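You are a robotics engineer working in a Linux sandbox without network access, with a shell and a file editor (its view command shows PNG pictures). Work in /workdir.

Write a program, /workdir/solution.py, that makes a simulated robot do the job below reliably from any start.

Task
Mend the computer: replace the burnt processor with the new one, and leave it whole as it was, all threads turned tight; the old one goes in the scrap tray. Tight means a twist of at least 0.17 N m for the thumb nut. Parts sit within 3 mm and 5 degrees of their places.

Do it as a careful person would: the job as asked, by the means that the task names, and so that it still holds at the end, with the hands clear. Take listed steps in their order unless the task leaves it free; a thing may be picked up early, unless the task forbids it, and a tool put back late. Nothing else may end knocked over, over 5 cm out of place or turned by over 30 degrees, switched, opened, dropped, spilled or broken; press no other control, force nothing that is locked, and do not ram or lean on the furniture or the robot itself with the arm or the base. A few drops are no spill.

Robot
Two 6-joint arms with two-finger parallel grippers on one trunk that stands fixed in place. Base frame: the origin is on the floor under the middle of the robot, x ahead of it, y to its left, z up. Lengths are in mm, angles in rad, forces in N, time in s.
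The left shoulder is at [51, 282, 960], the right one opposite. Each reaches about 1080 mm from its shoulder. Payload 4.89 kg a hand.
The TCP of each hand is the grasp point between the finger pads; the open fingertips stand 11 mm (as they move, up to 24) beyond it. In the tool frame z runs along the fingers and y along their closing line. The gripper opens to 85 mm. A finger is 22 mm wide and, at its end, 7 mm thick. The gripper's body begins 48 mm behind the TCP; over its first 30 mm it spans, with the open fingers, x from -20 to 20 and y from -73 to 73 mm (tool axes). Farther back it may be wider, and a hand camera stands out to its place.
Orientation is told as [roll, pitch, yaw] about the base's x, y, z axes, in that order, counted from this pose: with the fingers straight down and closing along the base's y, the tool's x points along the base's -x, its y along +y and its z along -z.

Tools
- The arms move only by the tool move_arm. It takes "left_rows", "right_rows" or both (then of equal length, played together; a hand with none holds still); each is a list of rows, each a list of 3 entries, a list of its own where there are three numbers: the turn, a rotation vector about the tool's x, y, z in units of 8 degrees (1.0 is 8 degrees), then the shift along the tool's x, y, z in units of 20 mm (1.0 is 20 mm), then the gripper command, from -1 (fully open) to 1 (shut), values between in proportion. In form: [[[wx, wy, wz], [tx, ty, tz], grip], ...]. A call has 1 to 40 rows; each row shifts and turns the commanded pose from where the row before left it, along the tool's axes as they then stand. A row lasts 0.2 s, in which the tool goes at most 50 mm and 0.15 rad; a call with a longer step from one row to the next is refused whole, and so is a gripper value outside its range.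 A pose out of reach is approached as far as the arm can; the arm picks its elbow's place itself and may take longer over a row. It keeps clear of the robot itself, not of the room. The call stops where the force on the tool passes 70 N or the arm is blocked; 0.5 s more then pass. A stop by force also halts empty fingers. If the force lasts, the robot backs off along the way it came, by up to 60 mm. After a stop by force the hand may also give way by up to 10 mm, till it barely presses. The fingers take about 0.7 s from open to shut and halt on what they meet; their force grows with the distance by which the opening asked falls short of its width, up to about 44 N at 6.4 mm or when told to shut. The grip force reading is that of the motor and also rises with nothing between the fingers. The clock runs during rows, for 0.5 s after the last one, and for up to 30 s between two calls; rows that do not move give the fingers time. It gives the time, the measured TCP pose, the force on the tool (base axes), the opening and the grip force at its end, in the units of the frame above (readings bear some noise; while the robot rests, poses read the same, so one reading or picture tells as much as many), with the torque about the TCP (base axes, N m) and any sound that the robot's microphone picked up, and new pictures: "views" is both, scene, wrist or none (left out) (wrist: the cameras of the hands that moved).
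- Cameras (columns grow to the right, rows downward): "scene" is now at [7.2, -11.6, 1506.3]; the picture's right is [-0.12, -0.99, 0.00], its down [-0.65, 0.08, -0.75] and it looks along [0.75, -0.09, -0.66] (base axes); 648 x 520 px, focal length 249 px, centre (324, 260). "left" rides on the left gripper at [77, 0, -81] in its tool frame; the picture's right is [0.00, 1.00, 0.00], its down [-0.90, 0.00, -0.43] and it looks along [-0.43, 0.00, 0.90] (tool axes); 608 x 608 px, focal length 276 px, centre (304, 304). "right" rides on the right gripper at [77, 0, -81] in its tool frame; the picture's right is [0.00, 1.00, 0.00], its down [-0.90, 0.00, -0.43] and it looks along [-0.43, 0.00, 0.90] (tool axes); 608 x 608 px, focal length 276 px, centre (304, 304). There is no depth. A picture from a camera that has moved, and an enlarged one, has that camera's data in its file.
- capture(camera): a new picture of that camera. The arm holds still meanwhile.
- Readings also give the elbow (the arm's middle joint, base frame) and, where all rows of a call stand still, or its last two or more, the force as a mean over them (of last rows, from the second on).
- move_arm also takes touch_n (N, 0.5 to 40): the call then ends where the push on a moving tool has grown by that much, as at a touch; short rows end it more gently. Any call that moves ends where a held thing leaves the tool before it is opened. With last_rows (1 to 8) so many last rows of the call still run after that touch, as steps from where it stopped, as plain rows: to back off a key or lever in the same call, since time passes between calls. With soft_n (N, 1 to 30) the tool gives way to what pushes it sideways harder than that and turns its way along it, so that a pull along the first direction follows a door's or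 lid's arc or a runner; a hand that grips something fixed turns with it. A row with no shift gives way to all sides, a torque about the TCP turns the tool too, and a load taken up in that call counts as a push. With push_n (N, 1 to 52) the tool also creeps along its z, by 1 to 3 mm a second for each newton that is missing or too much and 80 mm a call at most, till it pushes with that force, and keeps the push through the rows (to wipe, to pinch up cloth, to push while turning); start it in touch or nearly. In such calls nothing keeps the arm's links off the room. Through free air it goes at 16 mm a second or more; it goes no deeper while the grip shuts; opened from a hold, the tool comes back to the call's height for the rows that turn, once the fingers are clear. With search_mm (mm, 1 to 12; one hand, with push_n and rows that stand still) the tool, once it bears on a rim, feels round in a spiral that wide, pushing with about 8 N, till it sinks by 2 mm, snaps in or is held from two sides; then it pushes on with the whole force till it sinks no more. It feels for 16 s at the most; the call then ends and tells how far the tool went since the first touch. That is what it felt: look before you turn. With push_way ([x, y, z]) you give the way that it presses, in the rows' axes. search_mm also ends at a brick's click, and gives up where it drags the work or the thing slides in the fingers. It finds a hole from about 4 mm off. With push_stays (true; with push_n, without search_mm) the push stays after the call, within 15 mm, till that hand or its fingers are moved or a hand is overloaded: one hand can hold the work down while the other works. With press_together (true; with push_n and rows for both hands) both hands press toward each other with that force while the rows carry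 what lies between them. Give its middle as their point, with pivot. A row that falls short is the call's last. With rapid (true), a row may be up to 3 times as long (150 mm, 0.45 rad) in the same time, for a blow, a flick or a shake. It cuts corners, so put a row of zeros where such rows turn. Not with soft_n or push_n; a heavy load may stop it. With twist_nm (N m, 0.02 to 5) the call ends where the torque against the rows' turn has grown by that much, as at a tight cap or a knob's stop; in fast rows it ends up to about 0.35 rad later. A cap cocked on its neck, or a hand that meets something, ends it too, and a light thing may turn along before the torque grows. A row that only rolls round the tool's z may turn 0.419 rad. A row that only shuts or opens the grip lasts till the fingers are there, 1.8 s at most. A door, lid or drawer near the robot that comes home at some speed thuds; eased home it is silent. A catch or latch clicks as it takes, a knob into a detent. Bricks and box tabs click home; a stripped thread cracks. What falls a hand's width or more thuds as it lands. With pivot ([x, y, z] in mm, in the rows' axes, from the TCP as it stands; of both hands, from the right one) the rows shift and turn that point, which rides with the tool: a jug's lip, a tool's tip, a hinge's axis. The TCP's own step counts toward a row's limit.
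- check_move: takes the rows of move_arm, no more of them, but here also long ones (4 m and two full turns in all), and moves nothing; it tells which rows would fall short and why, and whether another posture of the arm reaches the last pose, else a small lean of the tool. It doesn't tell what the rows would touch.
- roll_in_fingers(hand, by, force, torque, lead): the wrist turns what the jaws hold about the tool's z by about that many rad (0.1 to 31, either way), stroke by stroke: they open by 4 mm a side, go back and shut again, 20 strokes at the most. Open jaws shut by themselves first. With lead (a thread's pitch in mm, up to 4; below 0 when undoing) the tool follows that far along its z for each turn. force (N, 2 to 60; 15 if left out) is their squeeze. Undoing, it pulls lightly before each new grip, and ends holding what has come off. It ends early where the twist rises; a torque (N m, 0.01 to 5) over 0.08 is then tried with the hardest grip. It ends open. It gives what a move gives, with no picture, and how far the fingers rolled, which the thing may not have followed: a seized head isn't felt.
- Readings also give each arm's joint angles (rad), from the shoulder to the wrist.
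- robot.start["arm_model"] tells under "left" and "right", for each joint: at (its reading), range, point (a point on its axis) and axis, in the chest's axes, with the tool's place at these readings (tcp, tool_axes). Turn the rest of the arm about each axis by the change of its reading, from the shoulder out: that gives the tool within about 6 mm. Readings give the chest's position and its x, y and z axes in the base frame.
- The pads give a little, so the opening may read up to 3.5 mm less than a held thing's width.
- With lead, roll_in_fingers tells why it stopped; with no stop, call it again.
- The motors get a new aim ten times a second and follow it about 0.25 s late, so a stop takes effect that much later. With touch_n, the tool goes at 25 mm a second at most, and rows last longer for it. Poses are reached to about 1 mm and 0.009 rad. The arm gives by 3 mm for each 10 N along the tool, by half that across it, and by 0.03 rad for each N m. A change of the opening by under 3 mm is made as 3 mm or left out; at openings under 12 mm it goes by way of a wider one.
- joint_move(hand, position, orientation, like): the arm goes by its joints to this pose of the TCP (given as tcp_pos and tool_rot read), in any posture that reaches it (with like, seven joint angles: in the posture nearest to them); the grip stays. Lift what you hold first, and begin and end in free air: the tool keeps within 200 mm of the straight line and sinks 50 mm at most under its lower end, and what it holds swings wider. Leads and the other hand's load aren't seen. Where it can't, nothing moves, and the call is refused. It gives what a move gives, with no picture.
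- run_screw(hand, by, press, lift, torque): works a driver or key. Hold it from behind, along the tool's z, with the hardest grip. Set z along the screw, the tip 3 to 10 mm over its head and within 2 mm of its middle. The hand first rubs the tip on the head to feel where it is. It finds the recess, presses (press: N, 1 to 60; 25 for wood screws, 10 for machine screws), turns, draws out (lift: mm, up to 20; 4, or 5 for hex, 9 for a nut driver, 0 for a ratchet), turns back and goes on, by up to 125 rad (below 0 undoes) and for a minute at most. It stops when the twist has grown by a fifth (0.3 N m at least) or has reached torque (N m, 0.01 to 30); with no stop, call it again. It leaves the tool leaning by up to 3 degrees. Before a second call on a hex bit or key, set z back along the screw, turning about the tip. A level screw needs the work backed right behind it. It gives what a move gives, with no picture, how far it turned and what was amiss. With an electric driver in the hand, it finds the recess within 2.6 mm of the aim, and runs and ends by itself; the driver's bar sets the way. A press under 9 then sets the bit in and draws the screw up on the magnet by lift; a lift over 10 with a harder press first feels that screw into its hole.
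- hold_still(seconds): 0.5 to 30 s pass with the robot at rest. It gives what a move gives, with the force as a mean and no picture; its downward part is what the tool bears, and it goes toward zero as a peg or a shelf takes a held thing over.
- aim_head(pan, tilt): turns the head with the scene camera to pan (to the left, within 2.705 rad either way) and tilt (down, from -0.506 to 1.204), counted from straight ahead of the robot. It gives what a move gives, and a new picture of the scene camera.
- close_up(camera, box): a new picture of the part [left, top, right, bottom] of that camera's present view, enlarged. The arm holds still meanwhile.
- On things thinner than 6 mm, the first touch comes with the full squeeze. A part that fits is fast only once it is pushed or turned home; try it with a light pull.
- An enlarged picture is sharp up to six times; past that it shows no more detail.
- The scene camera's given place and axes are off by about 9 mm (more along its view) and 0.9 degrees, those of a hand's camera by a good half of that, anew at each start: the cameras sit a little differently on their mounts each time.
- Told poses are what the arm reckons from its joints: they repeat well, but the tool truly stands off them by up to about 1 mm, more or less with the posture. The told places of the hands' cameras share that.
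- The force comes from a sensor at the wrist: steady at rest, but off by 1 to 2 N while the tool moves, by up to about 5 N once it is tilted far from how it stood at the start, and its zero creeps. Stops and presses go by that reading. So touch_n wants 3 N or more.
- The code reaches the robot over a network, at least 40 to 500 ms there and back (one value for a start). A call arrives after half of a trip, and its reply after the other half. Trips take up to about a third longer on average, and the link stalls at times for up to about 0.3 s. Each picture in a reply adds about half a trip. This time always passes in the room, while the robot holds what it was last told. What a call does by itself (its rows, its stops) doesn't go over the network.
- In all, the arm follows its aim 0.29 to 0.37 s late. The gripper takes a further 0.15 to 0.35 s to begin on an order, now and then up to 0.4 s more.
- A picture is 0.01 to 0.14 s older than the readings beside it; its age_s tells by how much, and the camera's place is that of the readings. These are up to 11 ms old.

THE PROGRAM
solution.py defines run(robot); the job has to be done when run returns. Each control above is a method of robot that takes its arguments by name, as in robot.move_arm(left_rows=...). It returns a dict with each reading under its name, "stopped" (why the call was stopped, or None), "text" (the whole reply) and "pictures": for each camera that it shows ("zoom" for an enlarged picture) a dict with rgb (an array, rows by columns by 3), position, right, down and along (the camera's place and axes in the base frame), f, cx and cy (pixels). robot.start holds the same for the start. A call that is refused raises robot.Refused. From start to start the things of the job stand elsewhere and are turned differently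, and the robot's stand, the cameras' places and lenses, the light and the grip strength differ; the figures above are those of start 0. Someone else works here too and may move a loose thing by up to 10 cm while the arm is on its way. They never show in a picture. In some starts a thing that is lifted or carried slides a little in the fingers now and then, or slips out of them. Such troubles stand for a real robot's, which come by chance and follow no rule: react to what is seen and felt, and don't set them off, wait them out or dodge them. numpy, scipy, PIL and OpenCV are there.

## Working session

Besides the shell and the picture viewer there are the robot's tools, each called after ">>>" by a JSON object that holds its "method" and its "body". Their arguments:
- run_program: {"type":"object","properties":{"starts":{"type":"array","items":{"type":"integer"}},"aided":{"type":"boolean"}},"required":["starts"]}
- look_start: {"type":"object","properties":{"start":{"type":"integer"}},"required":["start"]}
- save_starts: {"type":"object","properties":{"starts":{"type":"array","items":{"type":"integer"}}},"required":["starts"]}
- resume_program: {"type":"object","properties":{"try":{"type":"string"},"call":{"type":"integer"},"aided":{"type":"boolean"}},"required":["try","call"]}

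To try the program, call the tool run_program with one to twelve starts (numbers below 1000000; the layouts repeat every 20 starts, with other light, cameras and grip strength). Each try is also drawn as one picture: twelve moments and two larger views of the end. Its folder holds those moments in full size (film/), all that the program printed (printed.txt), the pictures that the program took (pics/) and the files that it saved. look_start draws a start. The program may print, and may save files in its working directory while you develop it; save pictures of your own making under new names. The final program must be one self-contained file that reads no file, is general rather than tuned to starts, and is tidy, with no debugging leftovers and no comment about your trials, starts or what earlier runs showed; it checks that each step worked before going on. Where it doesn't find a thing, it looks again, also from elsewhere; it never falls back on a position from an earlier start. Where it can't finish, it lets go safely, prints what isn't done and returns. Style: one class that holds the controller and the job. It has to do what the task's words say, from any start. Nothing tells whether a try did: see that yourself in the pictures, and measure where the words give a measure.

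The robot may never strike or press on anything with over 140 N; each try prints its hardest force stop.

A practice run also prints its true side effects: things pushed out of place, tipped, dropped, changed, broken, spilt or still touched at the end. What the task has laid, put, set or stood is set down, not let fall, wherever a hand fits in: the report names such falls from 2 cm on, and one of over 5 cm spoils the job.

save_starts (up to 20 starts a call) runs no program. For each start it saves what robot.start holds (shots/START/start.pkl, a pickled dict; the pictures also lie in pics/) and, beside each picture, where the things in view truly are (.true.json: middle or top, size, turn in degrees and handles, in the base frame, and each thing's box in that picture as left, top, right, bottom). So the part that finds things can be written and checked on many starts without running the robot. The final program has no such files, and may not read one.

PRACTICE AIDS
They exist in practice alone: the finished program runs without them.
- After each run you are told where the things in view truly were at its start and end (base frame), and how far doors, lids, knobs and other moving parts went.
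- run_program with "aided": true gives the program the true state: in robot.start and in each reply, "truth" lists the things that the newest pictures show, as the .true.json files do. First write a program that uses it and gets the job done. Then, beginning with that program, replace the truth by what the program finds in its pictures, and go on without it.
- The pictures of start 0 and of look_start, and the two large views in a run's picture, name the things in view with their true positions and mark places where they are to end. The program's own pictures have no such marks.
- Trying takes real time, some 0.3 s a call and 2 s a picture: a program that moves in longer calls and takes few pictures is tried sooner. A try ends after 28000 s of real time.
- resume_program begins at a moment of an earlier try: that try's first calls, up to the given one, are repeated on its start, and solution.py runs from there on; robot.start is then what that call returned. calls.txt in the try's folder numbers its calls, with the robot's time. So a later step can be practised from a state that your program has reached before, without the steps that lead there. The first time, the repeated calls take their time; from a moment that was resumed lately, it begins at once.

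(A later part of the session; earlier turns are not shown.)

View /tmp/m.png

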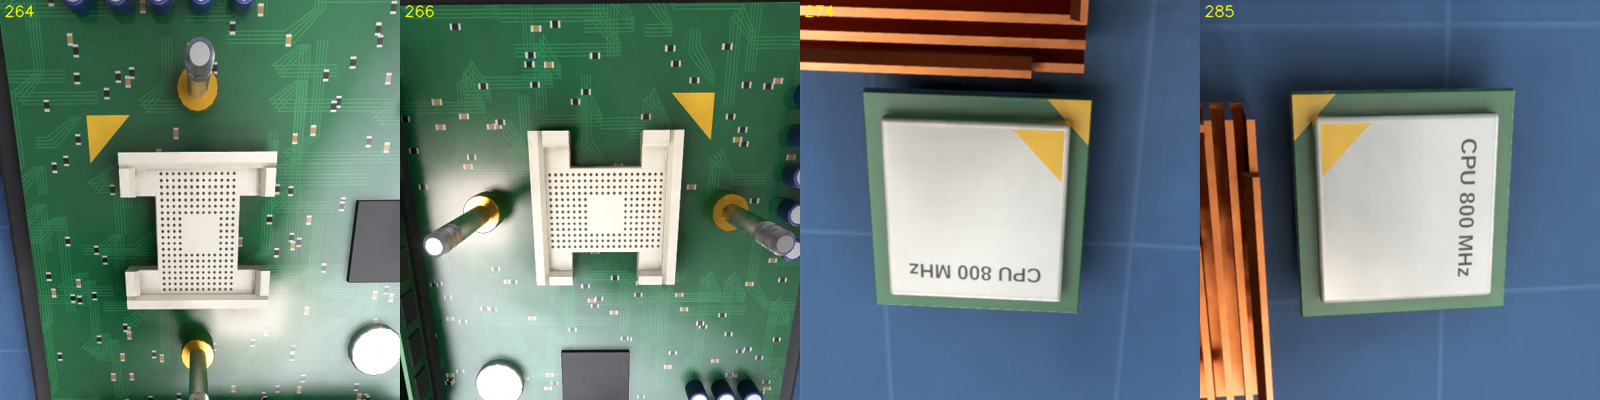

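```bash
cd /workdir; ls; ls dev runs; wc -l dev/main.py; sed -n 1,420p dev/main.py
```

```text
__pycache__
dev
pics
runs
shots
solution.py
start0
dev:
a1.py
a2.py
a3.py
a4.py
a5.py
common.py
dims.py
e1.py
e2.py
e3.py
e4.py
e5.py
e6.py
e7.py
e8.py
hook.py
lib.py
librun.py
main.py
mk.sh
mont.py
off.py
rl.py
show.py
t1.py
t2.py
t3.py

runs:
002_start0
003_start0
004_start0
005_start0
006_start0
007_start0
007_start10
007_start15
007_start28
008_start0
009_start0
010_start0
011_start0
011_start1
011_start4
011_start5
1209 dev/main.py
"""Replace the burnt processor of the computer that lies on the blue work mat.

Poses are 4x4 matrices in the mat's frame: the origin is in its middle, z points up from its
top, lengths are in mm. A part's frame lies in the middle of its underside. A hand's frame is
its tool frame turned so that z points up, and y along the closing line, when the fingers hang.
"""
from itertools import product
from types import SimpleNamespace

import cv2
import numpy as np
from numpy.lib.stride_tricks import sliding_window_view
from numpy.linalg import inv, norm
from scipy.ndimage import gaussian_filter1d
from scipy.optimize import least_squares
from scipy.spatial.transform import Rotation


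def frame(place=(0, 0, 0), turn=(0, 0, 0)):
    pose = np.eye(4)
    pose[:3, :3] = Rotation.from_rotvec(turn).as_matrix()
    pose[:3, 3] = place
    return pose


def flat(place=(0, 0, 0), yaw=0.0):
    return frame(place, (0, 0, yaw))


def raised(pose, height):
    return frame((0, 0, height)) @ pose


def carried(pose, points):
    return np.asarray(points, float) @ pose[:3, :3].T + pose[:3, 3]


def twist_of(pose):
    return np.r_[pose[:3, 3], Rotation.from_matrix(pose[:3, :3]).as_rotvec()]


def lean_of(pose):
    """The rotation vector that tips the vertical onto the pose's z axis."""
    axis = np.cross((0, 0, 1), pose[:3, 2])
    return axis / max(norm(axis), 1e-9) * np.arctan2(norm(axis), pose[2, 2])


def yaw_of(pose):
    upright = frame(turn=-lean_of(pose)) @ pose
    return np.arctan2(upright[1, 0], upright[0, 0])


def wrapped(angle, period=2 * np.pi):
    return (angle + period / 2) % period - period / 2


def edge(normal, offset, ends, z, side=0.0):
    """Points of a straight edge as rows of x, y, z, outward normal and height of the wall below."""
    nx, ny = normal
    along = np.linspace(*ends, max(2, int(min(abs(ends[1] - ends[0]) / 1.5, 40))))
    return [(nx * offset + abs(ny) * s, ny * offset + abs(nx) * s, z, nx, ny, side) for s in along]


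def oblong(half_x, half_y, z, side=0.0, at=(0, 0), corner=1.5):
    points = []
    for sign in (-1, 1):
        points += edge((sign, 0), half_x + sign * at[0],
                       (at[1] - half_y + corner, at[1] + half_y - corner), z, side)
        points += edge((0, sign), half_y + sign * at[1],
                       (at[0] - half_x + corner, at[0] + half_x - corner), z, side)
    return points


def ring(radius, z, side=0.0, at=(0, 0)):
    angles = np.linspace(0, 2 * np.pi, int(10 + 3 * radius), endpoint=False)
    return [(at[0] + radius * c, at[1] + radius * s, z, c, s, side)
            for c, s in zip(np.cos(angles), np.sin(angles))]


def shape(name, size, period, edges, **details):
    return SimpleNamespace(name=name, size=np.array(size, float), period=period,
                           edges=np.array(edges, float), **details)


# The parts. size: half width, half length and height. period: the turn after which a part looks
# the same. tip: how high over its underside the fingertips grip it. level: the height of its
# underside in the computer. entry: how far over that level it begins to be guided.
STUD = 42.0
STUD_TOP = 85.0
NUT = shape('nut', (12.2, 12.2, 15), 0, ring(12.29, 15, 10) + ring(3.24, 15),
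            tip=4.5, level=74.8, entry=10.5)
BAR = shape('bar', (8, 52, 6), np.pi,
            oblong(7.85, 51.7, 6, 5) + ring(3.7, 6, at=(0, STUD)) + ring(3.7, 6, at=(0, -STUD)),
            tip=1.6, level=68.8, entry=16.5)
FAN = shape('fan', (25, 25, 12), np.pi / 2,
            oblong(25, 25, 12, 12) + ring(23.7, 12) + ring(9.05, 11.7)
            + sum((ring(2.1, 12, at=at) for at in product((-20.6, 20.6), repeat=2)), []),
            tip=5.8, level=55.6, entry=5.0)
COOLER = shape('cooler', (28, 50, 38.2), np.pi,
               sum((ring(7.5, 38.2, at=(0, s * STUD)) + ring(3.85, 38.2, at=(0, s * STUD))
                    + edge((s, 0), 27, (-19, 19), 30.6) + edge((0, s), 27, (-19, 19), 30.6)
                    for s in (-1, 1)), []),
               tip=10.5, level=30.0, entry=55.0)
CHIP = shape('chip', (20, 20, 6.1), np.pi / 2, oblong(20, 20, 2.7, 2.7) + oblong(16.4, 16.4, 6.1),
             tip=-1.2, level=24.0, entry=4.0)
TRAY = shape('tray', (42.5, 50, 22), np.pi,
             oblong(42.5, 50, 22, corner=13) + oblong(39.5, 47, 22, corner=10))
SOCKET = shape('socket', (25, 48, 27.5), np.pi,
               sum((edge((0, s), 25.1, (-24, 24), 27.2) + edge((s, 0), 25.1, (13, 24), 27.2)
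                    + edge((s, 0), 25.1, (-24, -13), 27.2) + ring(5.85, 30, at=(0, s * STUD))
                    for s in (-1, 1)), []))
BOARD = shape('board', (120, 105, 16), 2 * np.pi,
              oblong(95, 95, 6.4, at=(25, -10)) + oblong(85, 85, 16.4, at=(25, -10))
              + oblong(13, 14, 18.4, at=(68, -4)) + ring(10, 19.4, at=(69, -44)))

# What stands up from the mainboard, whose frame lies under the socket: middle, half size, top.
BOARD_BLOCKS = (((25, -10), (95, 95), 17), ((25, -78), (76, 11), 47), ((100, 5), (11, 70), 48),
                ((-12, 66), (29, 5), 30), ((72, 49), (5, 16), 30),
                ((0, STUD), (4, 4), STUD_TOP), ((0, -STUD), (4, 4), STUD_TOP))
MAT = np.array([155.0, 270.0])    # half size of the blue field
GRID = 50                         # spacing of the lines printed on it
TRAY_FLOOR = 4.0
PITCH = 1.0                       # of the studs' thread
TIGHT = 0.17                      # N m that the task asks of a nut
TWIST = 0.28                      # N m that it is given
TRIES = 8

SIDES = {'left': 1, 'right': -1}
TOOL_AXES = np.array([-1, 1, -1])    # signs that take a hand's axes to its tool's
WRIST_RANGE = 2.8
ALL_AXES, LEVEL_AXES = range(6), (0, 1, 5)


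class Job:
    """The controller of both arms, and the repair done with it."""

    def __init__(self, robot):
        self.robot = robot
        self.state = robot.start
        self.hand = 'right'
        self.aim = {hand: self.told(hand) for hand in SIDES}
        self.opening = dict.fromkeys(SIDES, 85.0)
        self.base = {hand: np.eye(4) for hand in SIDES}
        self.mount = {hand: inv(self.aim[hand]) @ self.view_of(robot.start['pictures'][hand]).pose
                      for hand in SIDES}
        self.load, self.hold = None, None
        self.overviews, self.stands = [], []
        self.things = [SimpleNamespace(name=name, kind=kind, pose=None, view=None, home=None)
                       for name, kind in (('mainboard', BOARD), ('scrap tray', TRAY),
                                          ('new processor', CHIP), ('burnt processor', CHIP),
                                          ('cooler', COOLER), ('fan', FAN), ('clamp bar', BAR),
                                          ('first nut', NUT), ('second nut', NUT))]
        (self.board, self.tray, self.new, self.burnt, self.cooler, self.fan, self.bar,
         *self.nuts) = self.things
        self.seat = np.eye(4)

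    # ---------------------------------------------------------------- moving

    def told(self, hand):
        """The hand's pose in the base frame, as its arm reckons it."""
        turn = Rotation.from_euler('xyz', self.state[hand + '_tool_rot']).as_rotvec()
        return frame(self.state[hand + '_tcp_pos'], turn)

    def where(self):
        return self.base[self.hand] @ self.told(self.hand)

    def aimed(self):
        return self.base[self.hand] @ self.aim[self.hand]

    def posture(self, hand, pose):
        """The mm of reach left at a pose, and how far the last joint is from its middle."""
        told = inv(self.base[hand]) @ pose
        wrist = carried(told, (0, 0, 242)) - (60, 420 * SIDES[hand], 960)
        heading = (np.arctan2(wrist[1], wrist[0])
                   + SIDES[hand] * np.arcsin(133.3 / max(norm(wrist[:2]), 134)))
        across = np.array([-np.sin(heading), np.cos(heading), 0])
        outward = np.cross(across, told[:3, 2])
        stretch = wrist - across * (wrist @ across) - 99.7 * outward / norm(outward)
        return 817 - norm(stretch), wrapped(yaw_of(told) - heading)

    def spare(self, hand, pose):
        """How well a hand reaches a pose and the air over it, in mm; below zero it does not."""
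        reach, winding = self.posture(hand, raised(pose, 45))
        return min(reach - 2, 400 * (WRIST_RANGE + 0.1 - abs(winding)))

    def wound(self, hand, pose, winding):
        return pose @ flat(yaw=winding - self.posture(hand, pose)[1])

    def row(self, step=np.zeros(6)):
        shift, turn = step[:3] * TOOL_AXES / 20, step[3:] * TOOL_AXES / np.radians(8)
        return [turn.tolist(), shift.tolist(), 1 - 2 * self.opening[self.hand] / 85]

    def play(self, rows, **limits):
        """Run rows; gives why they were stopped, or ''. Notes a load that has left the fingers."""
        self.state = self.robot.move_arm(**{self.hand + '_rows': rows}, **limits)
        stop = self.state['stopped'] or ('out of reach' * ('out of reach' in self.state['text']))
        if self.load and ('left the tool' in stop or self.gap() < 2 * self.load.kind.size[0] - 6):
            print('The', self.load.name, 'has slipped out of the fingers.')
            self.let_go()
        return stop

    def follow(self, path, **limits):
        hand = self.hand
        path = [inv(self.base[hand]) @ pose for pose in path]
        for first in range(0, len(path), 40):
            poses = [self.aim[hand]] + path[first:first + 40]
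            stop = self.play([self.row(twist_of(inv(a) @ b)) for a, b in zip(poses, poses[1:])],
                             **limits)
            self.aim[hand] = self.told(hand) if stop else poses[-1]
            if "row's line" in stop:
                way = (poses[-1] - poses[0])[:3, 3]
                share = (self.told(hand) - poses[0])[:3, 3] @ way / (way @ way)
                self.aim[hand] = frame(share * way) @ poses[0]
            if stop:
                return stop
        return ''

    def between(self, start, goal, step):
        """Poses on the straight way, with the wrist turning the way that its range allows."""
        turn = yaw_of(goal) - yaw_of(start)
        winding = self.posture(self.hand, goal)[1] - self.posture(self.hand, start)[1]
        turn = winding + wrapped(turn - winding)
        shift, tipping = (goal - start)[:3, 3], lean_of(goal) - lean_of(start)
        count = int(max(norm(shift) / step, np.hypot(turn, norm(tipping)) / 0.14)) + 1
        return [frame(start[:3, 3] + share * shift, lean_of(start) + share * tipping)
                @ flat(yaw=yaw_of(start) + share * turn) for share in np.linspace(0, 1, count + 1)]

    def line(self, goal, step=30, **limits):
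        return self.follow(self.between(self.aimed(), goal, step)[1:], **limits)

    def settle(self, goal):
        """Come down to a pose in free air, taking out the arm's standing error on the way."""
        for height in (4, 0):
            self.aim[self.hand] = self.told(self.hand)
            self.line(raised(goal, height), 6)

    def lower(self, goal, force=4.0):
        """Go gently down till the goal or a touch; gives the height left."""
        for _ in range(2):
            before = self.where()[2, 3]
            stop = self.line(goal, 2.5, touch_n=force)
            left = self.where()[2, 3] - goal[2, 3]
            if not stop or left < 5 or before - self.where()[2, 3] < 2:
                break
        return left

    def roll(self, angle, **limits):
        count = int(abs(angle) / 0.4) + 1
        start = self.aim[self.hand]
        stop = self.play([self.row(np.r_[np.zeros(5), angle / count])] * count, **limits)
        self.aim[self.hand] = self.told(self.hand) if stop else start @ flat(yaw=angle)
        return stop

    def wind(self, winding, **limits):
        return self.roll(winding - self.posture(self.hand, self.aimed())[1], **limits)

    def fingers(self, opening):
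        self.opening[self.hand] = min(opening, 85.0)
        self.play([self.row()])

    def gap(self):
        return self.state[self.hand + '_opening']

    @staticmethod
    def fingertips(opening):
        """How far the fingertips stand beyond the TCP."""
        return np.interp(opening, (0, 24, 40, 56, 70, 85), (24.7, 24.5, 23.4, 20.4, 16.7, 11.1))

    def hand_points(self, opening):
        """Points on the underside of the fingers, the gripper's body and the camera."""
        half, tip = opening / 2, -self.fingertips(opening)
        quarter = ((11, half, tip), (11, half + 7, tip), (11, half + 13, tip + 20),
                   (18, half + 30, tip + 45), (30, 73, 48), (30, 36, 48), (30, 0, 48))
        return np.array([(sx * x, sy * y, z) for x, y, z in quarter for sx in (-1, 1) for sy in (-1, 1)]
                        + [(x, y, 58) for x in (-60, -97) for y in (-20, 20)])

    @staticmethod
    def underside(kind):
        return np.array(list(product(*(np.linspace(-h, h, 2 + int(h / 12)) for h in kind.size[:2]), [0])))

    def distances(self, points, but=None):
        """For each obstacle and point: the level distance between them, and the height over it."""
        boxes = [(flat((0, 0, 0)), (0, 0), 0)] + [(pose, (20, 20), 9) for pose in self.stands]
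        for thing in self.things:
            if thing.pose is None or thing is but or thing is self.load:
                continue
            if thing is self.board:
                boxes += [(thing.pose @ flat((*at, 0)), half, top) for at, half, top in BOARD_BLOCKS]
            else:
                top = carried(thing.pose, self.underside(thing.kind))[:, 2].max() + thing.kind.size[2]
                boxes.append((flat(thing.pose[:3, 3], yaw_of(thing.pose)), thing.kind.size[:2], top))
        level = [norm(np.maximum(abs(carried(inv(pose), points)[..., :2]) - half, 0), axis=-1)
                 for pose, half, _ in boxes]
        return np.array(level), np.array([points[..., 2] - top for _, _, top in boxes])

    def room(self, points, but):
        return np.maximum(*self.distances(points, but)).min()

    def lift_needed(self, poses, floor):
        """How much higher each pose has to be for the hand and its load to pass over everything."""
        points = self.hand_points(self.gap())
        if self.load:
            points = np.r_[points, carried(self.hold, self.underside(self.load.kind))]
        points = np.array([carried(pose, points) for pose in poses])
        level, over = self.distances(points)
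        lack = np.where(level < 20, 12 - over, 0).max((0, 2))
        return np.maximum(np.maximum(lack, floor - points[..., 2].min(1)), 0)

    def travel(self, goal):
        """Rise, pass over what lies between and come down to the goal; gives whether it got there."""
        load = self.load
        path = self.between(self.aimed(), goal, 28)
        far = norm((goal - path[0])[:2, 3]) > 60
        own = np.array([pose[2, 3] for pose in path])
        heights = own + self.lift_needed(path, 45 if far else 0)
        heights = np.minimum(np.maximum.accumulate(heights), np.maximum.accumulate(heights[::-1])[::-1])
        index = np.arange(len(path))
        heights = (heights - 22 * abs(index[:, None] - index)).max(1)
        path = [raised(pose, lift) for pose, lift in zip(path, heights - own)]
        stop = heights[0] - own[0] > 1 and self.line(path[0], 20)
        stop = stop or self.follow(path[1:])
        if not stop and heights[-1] - own[-1] > 1:
            stop = self.line(goal, 5, touch_n=6)
        self.aim[self.hand] = self.told(self.hand)
        return not stop and self.load is load

    def withdraw(self):
        self.travel(self.base[self.hand] @ flat((540, 430 * SIDES[self.hand], 1030)))

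    def use(self, hand):
        if hand != self.hand:
            self.withdraw()
            self.hand = hand

    # ---------------------------------------------------------------- seeing

    @staticmethod
    def view_of(picture):
        axes = np.column_stack([picture[key] for key in ('right', 'down', 'along')])
        return SimpleNamespace(rgb=np.asarray(picture['rgb'], np.float32), f=picture['f'],
                               centre=np.array([picture['cx'], picture['cy']], float),
                               pose=frame(picture['position'], Rotation.from_matrix(axes).as_rotvec()))

    def capture(self):
        view = self.view_of(self.robot.capture(camera=self.hand)['pictures'][self.hand])
        view.pose = self.where() @ self.mount[self.hand]
        return view

    def close_up(self, kind, pose, margin):
        """An enlarged picture, by the hand in use, of the place where a part should be."""
        lens = self.view_of(self.robot.start['pictures'][self.hand])
        lens.pose = self.where() @ self.mount[self.hand]
        corners = list(product(*((-h - margin, h + margin) for h in kind.size[:2]), kind.size[2:]))
        spots = self.pixels(lens, carried(pose, corners))
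        width = min(lens.rgb.shape[:2])
        side = int(np.clip(np.ptp(spots, axis=0).max(), width / 6, width))
        left, top = np.clip((spots.min(0) + spots.max(0) - side) / 2, 0, width - side).astype(int).tolist()
        reply = self.robot.close_up(camera=self.hand, box=[left, top, left + side, top + side])
        view = self.view_of(reply['pictures']['zoom'])
        view.pose = lens.pose
        return view

    @staticmethod
    def pixels(view, points):
        local = (points - view.pose[:3, 3]) @ view.pose[:3, :3]
        return view.centre + view.f * local[..., :2] / np.maximum(local[..., 2:], 1.0)

    @staticmethod
    def on_plane(view, pixels, z):
        rays = np.c_[(pixels - view.centre) / view.f, np.ones(len(pixels))] @ view.pose[:3, :3].T
        return view.pose[:3, 3] + rays * (z - view.pose[2, 3]) / np.minimum(rays[:, 2:], -1e-3)

    @staticmethod
    def sample(view, pixels):
        where = (pixels.reshape(len(pixels), -1, 2) - 0.5).astype(np.float32)
        values = cv2.remap(view.rgb, where, None, cv2.INTER_LINEAR, borderMode=cv2.BORDER_REPLICATE)
        return values.reshape(pixels.shape[:-1] + (3,))

    @staticmethod
    def is_blue(rgb):
        red, green, blue = np.moveaxis(rgb, -1, 0)
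        return (blue - red > 0.2 * blue) & (blue > 1.1 * green) & (blue > 50)

    @staticmethod
    def peaks(profiles, steps):
        """Where along each profile it is highest, between its samples, and how high it is there."""
        inner = profiles[:, 1:-1]
        summits = np.where((inner >= profiles[:, :-2]) & (inner > profiles[:, 2:]), inner, 0)
        index, rows = summits.argmax(1), np.arange(len(profiles))
        before, top, after = (profiles[rows, index + k] for k in range(3))
        shift = np.clip(0.5 * (before - after) / (before - 2 * top + after - 1e-9), -1, 1)
        return steps[index + 1] + shift * (steps[1] - steps[0]), summits[rows, index]

    def tint(self, view, pose, points):
        return np.median(self.sample(view, self.pixels(view, carried(pose, points))), axis=0) + 1

    @staticmethod
    def outline(view, kind, pose):
        """The points of the edges that the camera sees, and their directions, in the part's frame."""
        points, normals, walls = kind.edges[:, :3], kind.edges[:, 3:5], kind.edges[:, 5]
        to_eye = carried(inv(pose), view.pose[:3, 3]) - points
        wall_seen = walls * (to_eye[:, :2] * normals).sum(1) / np.maximum(to_eye[:, 2], 1)
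        feet, tops = wall_seen > 0, (wall_seen <= 0) | (wall_seen > 1.2)
        ways = np.c_[-normals[:, 1], normals[:, 0], 0 * walls]
        return (np.r_[points[tops], (points - np.outer(walls, (0, 0, 1)))[feet]],
                np.r_[ways[tops], ways[feet]])

    def match(self, view, kind, variants, span, cell):
        """Slide each pose variant over a level square. Gives (score, pose) pairs, best first."""
        eye, top = view.pose[:3, 3], np.median(kind.edges[:, 2])
        plane = np.median([pose[2, 3] for pose in variants]) + top
        drawings = []
        for pose in variants:
            points, ways = self.outline(view, kind, pose)
            some = slice(None, None, 1 + len(points) // 160)
            ends = (self.on_plane(view, self.pixels(view, carried(pose, p[some])), plane)[:, :2]
                    for p in (points, points + ways))
            drawings.append(tuple(ends))
        steps = int(span / cell)
        drawn = np.concatenate([points for points, _ in drawings])
```

```bash
cd /workdir; sed -n 420,820p dev/main.py
```

```text
        drawn = np.concatenate([points for points, _ in drawings])
        corner = drawn.min(0) - (steps + 1) * cell
        count = ((drawn.max(0) - corner) / cell).astype(int) + steps + 3
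        x, y = corner[:, None, None] + np.indices(count) * cell
        blur = 0.4 * cell * view.f / (eye[2] - plane)
        smooth = SimpleNamespace(rgb=cv2.GaussianBlur(view.rgb, (0, 0), blur))
        image = self.sample(smooth, self.pixels(view, np.dstack([x, y, 0 * x + plane])))
        dx, dy = (cv2.Sobel(image, -1, *order) / 8 for order in ((0, 1), (1, 0)))
        xx, yy, xy = (cv2.GaussianBlur((a * b).sum(2), (0, 0), 0.8)
                      for a, b in ((dx, dx), (dy, dy), (dx, dy)))
        angles = np.arange(16, dtype=np.float32)[:, None, None] * np.float32(np.pi / 8)
        fits = ((yy - xx) * np.cos(angles) - 2 * xy * np.sin(angles)) / (xx + yy + 80)
        windows = sliding_window_view(fits, (2 * steps + 1,) * 2, axis=(1, 2))
        found = []
        for pose, (points, ahead) in zip(variants, drawings):
            row, column = np.round((points - corner) / cell).astype(int).T - steps
            way = np.round(np.arctan2(*(ahead - points).T[::-1]) * 16 / np.pi).astype(int) % 16
            scores = windows[way, row, column].mean(0)
            shift = (np.array(np.unravel_index(scores.argmax(), scores.shape)) - steps) * cell
            shift *= (eye[2] - pose[2, 3] - top) / (eye[2] - plane)
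            found.append((scores.max(), frame((*shift, 0)) @ pose))
        return sorted(found, key=lambda pair: -pair[0])

    def trace(self, view, kind, pose, reach):
        """Look for each edge point up to reach mm across its edge."""
        points, ways = self.outline(view, kind, pose)
        spots = self.pixels(view, carried(pose, points))
        along = self.pixels(view, carried(pose, points + ways)) - spots
        along /= norm(along, axis=1, keepdims=True) + 1e-9
        across = along[:, ::-1] * (1, -1)
        scale = view.f / norm(carried(pose, points).mean(0) - view.pose[:3, 3])
        sharpness = max(1.0, 0.16 * scale)
        steps = np.arange(-1, 1.001, 0.5 / (reach * scale + 3)) * (reach * scale + 3)
        strip = (spots[:, None, None] + across[:, None, None] * steps[:, None, None]
                 + along[:, None, None] * np.linspace(-0.6, 0.6, 5)[:, None] * scale)
        slope = gaussian_filter1d(self.sample(view, strip).mean(2), 2 * sharpness, 1, order=1)
        contrast = norm(slope, axis=2) * 5 * sharpness
        nearness = np.exp(-0.5 * (steps / (reach * scale)) ** 2)
        offset, strength = self.peaks(np.sqrt(contrast) * nearness, steps)
        inside = ((spots > 6) & (spots < np.array(view.rgb.shape[1::-1]) - 6)).all(1)
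        good = inside & (strength ** 2 > 12)
        return SimpleNamespace(view=view, points=points[good], across=across[good] / scale,
                               spots=(spots + across * offset[:, None])[good],
                               tried=max(inside.sum(), 0.6 * len(points)))

    def misses(self, trace, pose):
        spots = self.pixels(trace.view, carried(pose, trace.points))
        return ((spots - trace.spots) * trace.across).sum(1)

    def fit(self, views, kind, pose, free=(0, 1, 5), reaches=(2.0, 1.0, 0.6)):
        """Adjust the free axes of the pose (x, y, z and the turns about them) to the edges seen.

        Gives the pose and, for the worst view, the share of the edges that lie where it says.
        """
        free = [axis for axis in free if axis != 5 or kind.period]
        units = np.array([1, 1, 1, 0.02, 0.02, 0.02])

        def moved(values):
            change = np.zeros(6)
            change[free] = values
            return pose @ frame(*np.split(change * units, 2))

        def errors(values):
            trial = moved(values)
            return np.concatenate([self.misses(trace, trial) for trace in traces] + [0.02 * values])

        for reach in reaches:
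            traces = [self.trace(view, kind, pose, reach) for view in views]
            pose = moved(least_squares(errors, np.zeros(len(free)), loss='cauchy',
                                       f_scale=reach / 4, max_nfev=15).x)
        return pose, min((abs(self.misses(t, pose)) < 0.35).sum() / t.tried for t in traces)

    def refine(self, views, kind, pose, levels):
        """Fit a pose freely; then lay it flat, and on one of the levels, where it nearly is so."""
        pose, support = self.fit(views, kind, pose, ALL_AXES)
        heights = carried(pose, self.underside(kind))[:, 2]
        if np.ptp(heights) < 2.0:
            pose, support = self.fit(views, kind, flat(pose[:3, 3], yaw_of(pose)), (0, 1, 2, 5), (1.0, 0.6))
            for level in levels:
                if abs(pose[2, 3] - level) < (1.0 if len(views) > 1 else 2.0):
                    return self.fit(views, kind, raised(pose, level - pose[2, 3]), reaches=(1.0, 0.6))
        return pose, support

    def yellow_corner(self, view, pose, points):
        """After how many quarter turns of the pose these points are the most yellow, and how clearly."""
        tints = np.array([self.tint(view, pose @ flat(yaw=k * np.pi / 2), points) for k in range(4)])
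        yellowness = (tints[:, :2].min(1) - tints[:, 2]) / tints.max(1)
        return int(yellowness.argmax()), np.diff(np.sort(yellowness))[-1]

    def has_colours(self, thing, view, pose):
        kind = thing.kind
        if kind is CHIP:
            red, green, _ = self.tint(view, pose, np.array(oblong(18.3, 18.3, 3, corner=8))[:, :3])
            return (green > red) == (thing is self.new)
        if kind is FAN:
            hub, frame_ = (self.tint(view, pose, np.array(ring(r, 12))[:, :3]) for r in (5, 24.3))
            return hub.sum() > 1.15 * frame_.sum()
        places = {'bar': oblong(4, 28, 6), 'cooler': ring(5.7, 38.2, at=(0, STUD)) + ring(5.7, 38.2, at=(0, -STUD)),
                  'tray': oblong(41, 48.5, 22, corner=12), 'nut': ring(8, 15)}
        if kind.name not in places:
            return True
        red, green, blue = tint = self.tint(view, pose, np.array(places[kind.name])[:, :3])
        return {'bar': red > 1.1 * green, 'cooler': red > 1.05 * blue, 'tray': green > 1.08 * blue,
                'nut': np.ptp(tint) < 0.5 * tint.max()}[kind.name]

    def is_other(self, thing, pose):
        return any(other is not thing and other.kind is thing.kind and other.pose is not None
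                   and norm((other.pose - pose)[:3, 3] * (1, 1, 0.3)) < 8 for other in self.things)

    def candidates(self, thing, view, guess, heights, span, cell):
        """Likely poses round a guess, at any turn and at these heights, as (score, pose) pairs."""
        kind = thing.kind
        count = max(1, int(kind.period * norm(kind.size[:2]) / (2.2 * cell))) | 1
        yaws = yaw_of(guess) + kind.period * (np.arange(count) - count // 2) / count
        variants = [flat((*guess[:2, 3], z), yaw) for z in heights for yaw in yaws]
        return [(score, pose) for score, pose in self.match(view, kind, variants, span, cell)[:4]
                if score > 0.3 and not self.is_other(thing, pose)]

    def recognise(self, thing, view, guess):
        """The pose of the thing near the guess in a close view, or None."""
        kind = thing.kind
        levels = (0, getattr(kind, 'level', 0))
        anywhere = [0] if kind in (BOARD, SOCKET) else np.arange(-7, STUD_TOP + 10, 12)
        best, best_support = None, 0.55
        for heights in ([guess[2, 3]], anywhere):
            for _, pose in self.candidates(thing, view, guess, heights, 14, 1.2 if kind is BOARD else 0.7):
                pose = self.fit([view], kind, pose, (0, 1, 2, 5), (2.0, 1.2))[0]
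                pose, support = self.refine([view], kind, pose, levels)
                if support > best_support and self.has_colours(thing, view, pose):
                    best, best_support = pose, support
                if best_support > 0.75:
                    return best
        return best

    def vantage(self, point, distance, yaw):
        """Bring a hand camera to look down on a point, its wrist turned about as asked."""
        options = []
        for hand in [self.hand] if self.load else SIDES:
            toward = carried(self.base[hand], (60, 420 * SIDES[hand], 0))[:2] - point[:2]
            axis = np.array([-toward[1], toward[0], 0]) / norm(toward)
            poses = [frame(point, lean * axis) @ flat(yaw=yaw + turn) @ flat((77 - 0.15 * distance, 0, distance - 81))
                     for lean in (0, 0.2, 0.4, 0.6) for turn in np.arange(-3, 5) * np.pi / 4]
            for pose, lift in zip(poses, self.lift_needed(poses, 70)):
                pose = raised(pose, lift)
                reach, winding = self.posture(hand, pose)
                rolling = abs(winding - self.posture(hand, self.base[hand] @ self.aim[hand])[1])
                if reach > 5 and abs(winding) < WRIST_RANGE - 0.3:
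                    options.append((60 * norm(lean_of(pose)) + 12 * abs(np.sin(yaw_of(pose) - yaw))
                                    + 3 * rolling + 8 * (hand != self.hand) - 0.3 * min(reach, 70), hand, pose))
        if not options:
            return False
        _, hand, pose = min(options, key=lambda option: option[0])
        self.use(hand)
        self.travel(pose)
        return True

    def inspect(self, thing, guess, turn=np.pi / 2):
        """Look closely at where the thing should be; notes its pose and gives whether it is there."""
        kind = thing.kind
        middle = carried(guess, (25, -10, 16) if kind is BOARD else (0, 0, kind.size[2]))
        if not self.vantage(middle, 260 if kind is BOARD else 190, yaw_of(guess) + turn):
            return False
        view = self.close_up(kind, guess, 14)
        pose = self.recognise(thing, view, guess)
        if pose is None:
            return False
        if thing is self.new:
            quarters, clarity = self.yellow_corner(view, pose, [(-18.2, 18.2, 3), (-14, 14, 6), (-13, 13.5, 6)])
            if clarity < 0.06:
                return False
            pose = pose @ flat(yaw=quarters * np.pi / 2)
        if kind is CHIP and 4 < pose[2, 3] < 12 and not self.is_on_board(pose):
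            self.stands.append(pose)
        earlier, thing.view = thing.view, view
        thing.pose = pose
        if earlier is not None:
            self.confirm(thing, earlier)
        return True

    def confirm(self, thing, view):
        """Join a second view to the thing's last one; gives whether both show it at the same place."""
        kind = thing.kind
        pose, support = self.refine([thing.view, view], kind, thing.pose, (0, getattr(kind, 'level', 0)))
        if support < 0.45:
            return False
        thing.pose = pose
        return True

    def scan(self, thing, view, reference):
        """Look over a wide picture for the thing, and closely at what may be it."""
        middle = self.on_plane(view, view.centre[None] - (0, 0.35 * view.f), 0)[0]
        found = []
        for offset in product((-100, 0, 100), repeat=2):
            guess = flat(middle + (*offset, 0), yaw_of(reference))
            low = thing.kind in (BOARD, TRAY) or not self.is_on_board(guess, 60)
            for _, pose in self.candidates(thing, view, guess, (0,) if low else (0, 22, 45, 70), 54, 1.5)[:2]:
                pose, support = self.fit([view], thing.kind, pose, (0, 1, 2, 5), (2.5, 1.5))
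                if support > 0.45 and -20 < pose[2, 3] < 100 and self.has_colours(thing, view, pose):
                    found.append((support, pose))
        tried = []
        for _, pose in sorted(found, key=lambda pair: -pair[0]):
            if len(tried) < 3 and all(norm((pose - other)[:2, 3]) > 10 for other in tried):
                tried.append(pose)
                if self.inspect(thing, pose):
                    return True
        return False

    def locate(self, thing):
        """Find the thing where it was last, or else anywhere on and round the mat."""
        last = np.eye(4) if thing.pose is None else thing.pose
        if thing.pose is None:
            if any(self.scan(thing, view, last) for view in self.overviews):
                return
        elif self.inspect(thing, last):
            return
        else:
            print('The', thing.name, 'is not where it was; looking for it.')
        thing.view = None
        stations = sorted(product((-150, 0, 150), (-300, -150, 0, 150, 300)),
                          key=lambda station: norm(station - last[:2, 3]))
        for yaw in (0, np.pi / 2):
            for station in [last[:2, 3]] + stations:
                if self.vantage(np.r_[station, 0.0], 290, yaw) and self.scan(thing, self.capture(), last):
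                    return
        raise RuntimeError('the %s is nowhere to be seen' % thing.name)

    def is_on_board(self, pose, margin=0):
        return (self.board.pose is not None
                and abs(carried(inv(self.board.pose), pose[:3, 3])[:2] - (25, -10)).max() < 95 + margin)

    # ---------------------------------------------------------------- calibrating

    def blue_patches(self, view):
        """The pixels of the blue patches in a view, the largest first."""
        blue = self.is_blue(cv2.GaussianBlur(view.rgb, (0, 0), 1)).astype(np.uint8)
        _, labels, stats, _ = cv2.connectedComponentsWithStats(blue)
        return [np.argwhere(labels == label)[:, ::-1] + 0.5
                for label in 1 + np.argsort(-stats[1:, cv2.CC_STAT_AREA])[:8]]

    def as_mat(self, view, patch, tolerance):
        """The pose in the base frame of a patch that has the mat's shape, or None."""
        eye = view.pose[:3, 3]
        points = self.on_plane(view, patch, eye[2] - 750)
        middle, sides, angle = cv2.minAreaRect(points[:, :2].astype(np.float32))
        scales = 2 * MAT / np.maximum(np.sort(sides), 1)
        if abs(scales[0] / scales[1] - 1) > tolerance or not 0.7 < scales[1] < 1.4:
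            return None
        yaw = wrapped(np.radians(angle) + np.pi / 2 * (sides[0] > sides[1]), np.pi)
        return flat(eye + (np.r_[middle, eye[2] - 750] - eye) * scales[1], yaw)

    def find_mat(self):
        for pan, tilt in ((0, 0.75), (0.3, 0.65), (-0.3, 0.65), (0, 0.95), (0, 0.5)):
            wide = self.view_of(self.robot.aim_head(pan=pan, tilt=tilt)['pictures']['scene'])
            for patch in self.blue_patches(wide):
                if self.as_mat(wide, patch, 0.25) is None:
                    continue
                box = np.r_[np.maximum(patch.min(0) - 10, 0), np.minimum(patch.max(0) + 10, wide.rgb.shape[1::-1])]
                close = self.view_of(self.robot.close_up(camera='scene', box=box.astype(int).tolist())['pictures']['zoom'])
                for part in self.blue_patches(close)[:1]:
                    mat = self.as_mat(close, part, 0.1)
                    if mat is not None:
                        return mat
        raise RuntimeError('the work mat is nowhere to be seen')

    def fix_on_grid(self, view):
        """Set the view's pose by the lines printed on the mat; gives whether they were clear."""
        lines = np.array([(x, y, 1, 0) for x in range(-100, 101, GRID) for y in np.arange(-262.5, 263, 12.5) if y % GRID]
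                         + [(x, y, 0, 1) for y in range(-250, 251, GRID) for x in np.arange(-137.5, 138, 12.5) if x % GRID])
        points, normals = (np.c_[pair, np.zeros(len(lines))] for pair in (lines[:, :2], lines[:, 2:]))
        start = view.pose

        def errors(change):
            view.pose = start @ frame(change[:3], change[3:] / 200)
            misses = ((self.on_plane(view, spots, 0) - points[seen]) * normals[seen]).sum(1)
            return misses * 200 / norm(points[seen] - start[:3, 3], axis=1)

        for reach in (18, 8, 3, 2):
            steps = np.arange(-reach - 3, reach + 3.01, 0.25)
            strips = self.pixels(view, points[:, None, None] + normals[:, None, None] * steps[:, None, None]
                                 + normals[:, None, None, (1, 0, 2)] * np.arange(-5, 6)[:, None])
            colours = self.sample(view, strips)
            brightness = np.log(colours.mean(2)[..., :2].sum(-1) + 5)
            ridges = -gaussian_filter1d(brightness, 3, 1, order=2, mode='nearest')
            offsets, strength = self.peaks(ridges[:, 12:-12], steps[12:-12])
            seen = ((self.is_blue(colours).mean((1, 2)) > 0.97)
                    & ((strips > 0) & (strips < view.rgb.shape[1::-1])).all((1, 2, 3)))
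            if seen.sum() < 40:
                return False
            seen &= strength > 0.5 * np.median(strength[seen])
            spots = self.pixels(view, (points + normals * offsets[:, None])[seen])
            change = np.zeros(6)
            for scale in (reach / 3, reach / 10):
                change = least_squares(errors, change, loss='cauchy', f_scale=scale).x
            misses = errors(change)
            start = view.pose
        return np.percentile(abs(misses), 70) < 0.2

    def calibrate(self, hand):
        """Learn from the mat's grid where this arm stands and how its camera sits on the hand."""
        self.use(hand)
        side, shots = SIDES[hand], []
        nominal = self.mount[hand]

        def errors(change):
            self.base[hand] = frame(change[:3], change[3:6] / 200) @ rough
            self.mount[hand] = nominal @ frame(change[6:9], change[9:] / 200)
            misses = [twist_of(inv(camera) @ self.base[hand] @ told @ self.mount[hand]) for told, camera in shots]
            return np.r_[(np.array(misses) * (1, 1, 1, 200, 200, 200)).ravel(), change[:6] / 200, change[6:] / 40]

        self.travel(flat((-40, 150 * side, 190)))
        view = self.capture()
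        for patch in self.blue_patches(view)[:1]:
            points = self.on_plane(view, patch, 0)[:, :2] * (-1, side)
            excess = (np.percentile(points, 99.9, axis=0) - MAT) * (-1, side)
            self.base[hand] = flat((*-excess, 0)) @ self.base[hand]
        rough = self.base[hand]
        stances = ((-40, 150, 185, 0, 0), (-40, 150, 175, 1.1, 0), (-40, 150, 170, 2.2, 0),
                   (-70, 160, 150, 0, -0.45), (-40, 150, 170, -1.1, 0), (-40, 150, 165, -2.2, 0),
                   (-90, 190, 135, -1.6 * side, 0), (-60, 190, 200, 0.5, -0.4), (-20, 190, 150, 1.7, 0))
        for x, y, z, yaw, pitch in stances:
            if len(shots) >= 6:
                break
            self.travel(frame((x, y * side, z), (0, pitch, 0)) @ flat(yaw=yaw))
            view = self.capture()
            if self.fix_on_grid(view):
                shots.append((self.told(hand), view.pose))
                misses = errors(least_squares(errors, np.zeros(12), loss='soft_l1', f_scale=0.5).x)
                self.overviews.append(view)
        if len(shots) < 4 or np.percentile(abs(misses), 80) > 0.8:
            raise RuntimeError('the %s camera could not be calibrated on the mat' % hand)

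    # ---------------------------------------------------------------- handling

    def grasps(self, thing):
        """Ways to hold the thing, as (cost, hand, the hand's pose in the thing's frame)."""
        kind, pose = thing.kind, thing.pose
        propped = (self.is_seated(thing, 4) or
                   any(norm((pose - stand)[:3, 3]) < 5 for stand in self.stands))
        tip = kind.tip if propped else max(kind.tip, 0.4)
        width = 2 * kind.size[0]
        if kind is NUT:
            yaws = np.arange(8) * np.pi / 4
        elif kind.size[0] == kind.size[1] and not self.is_seated(thing, 4):
            yaws = np.arange(4) * np.pi / 2
        else:
            yaws = (np.pi / 2, -np.pi / 2)
        for yaw, tilt in product(yaws, (0, 0.15, -0.15, 0.3, -0.3, 0.45, -0.45)):
            grasp = (flat((0, 0, tip + 11 * abs(np.sin(tilt))), yaw) @ frame(turn=(0, tilt, 0))
                     @ flat((0, 0, self.fingertips(width))))
            room = self.room(carried(pose @ grasp, self.hand_points(width + 10)), thing)
            for hand in SIDES:
                spare = self.spare(hand, pose @ grasp)
                if spare > 0:
                    rolling = abs(self.posture(hand, pose @ grasp)[1]
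                                  - self.posture(hand, self.base[hand] @ self.aim[hand])[1])
                    yield (150 * abs(tilt) + 2 * rolling + 8 * (hand != self.hand)
                           - 0.5 * min(spare, 30) - 4 * min(room, 6), hand, grasp)

    def best_goal(self, hand, hold, goals):
        """Of (cost, pose) goals for a thing held so, the best that the hand reaches, or None."""
        options = []
        for cost, goal in goals:
            spare = self.spare(hand, goal @ inv(hold))
            if spare > 0:
                winding = self.posture(hand, goal @ inv(hold))[1]
                options.append((cost + 2 * abs(winding) - 0.5 * min(spare, 30), goal))
        return min(options, key=lambda option: option[0], default=None)

    def plan(self, thing, goals, square=False):
        """The hand and grasp that serve best to bring the thing to one of the goals, or None.

        A square grasp is upright and closes across the thing's width, as the computer needs it.
        """
        options = []
        for cost, hand, grasp in sorted(self.grasps(thing), key=lambda option: option[0])[:16]:
            if square and (grasp[2, 2] < 0.999 or (thing.kind is not NUT and abs(grasp[0, 1]) < 0.9)):
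                continue
            goal = self.best_goal(hand, inv(grasp), goals)
            if goal is not None:
                options.append((cost + goal[0], hand, grasp))
        return min(options, key=lambda option: option[0], default=[None])[1:] or None

    def free_places(self, thing):
        """Goals on the mat with room round them, near the computer and in reach of both arms."""
        kind, yaw = thing.kind, yaw_of(self.seat)
        margin = SimpleNamespace(size=kind.size + (14, 14 * (kind is CHIP), 0))
        poses = [flat((x, y, 0), yaw) for x in range(-130, 131, 15) for y in range(-245, 246, 15)]
        points = np.array([carried(pose, self.underside(margin)) for pose in poses])
        level, over = self.distances(points, thing)
        rooms = np.minimum((level + 0.35 * np.minimum(over, 0)).min((0, 2)),
                           (MAT - abs(points[..., :2])).min((1, 2)) + 12)
        costs = 0.12 * norm(points.mean(1) - self.seat[:3, 3], axis=1) - 3 * np.minimum(rooms, 16)
        goals = []
        for side in (-1, 1):
            order = [k for k in np.argsort(costs) if rooms[k] > 0 and poses[k][1, 3] * side > 0]
            for k in order[:12:2]:
                shared = min(self.spare(hand, raised(poses[k], 30)) for hand in SIDES)
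                goals += [(costs[k] + 5 * (shared < 10) + 20 * abs(turn), poses[k] @ flat(yaw=turn))
                          for turn in (0, np.pi / 2, -np.pi / 2, np.pi)
                          if turn in (0, np.pi) or kind.size[0] == kind.size[1]]
        return goals
```

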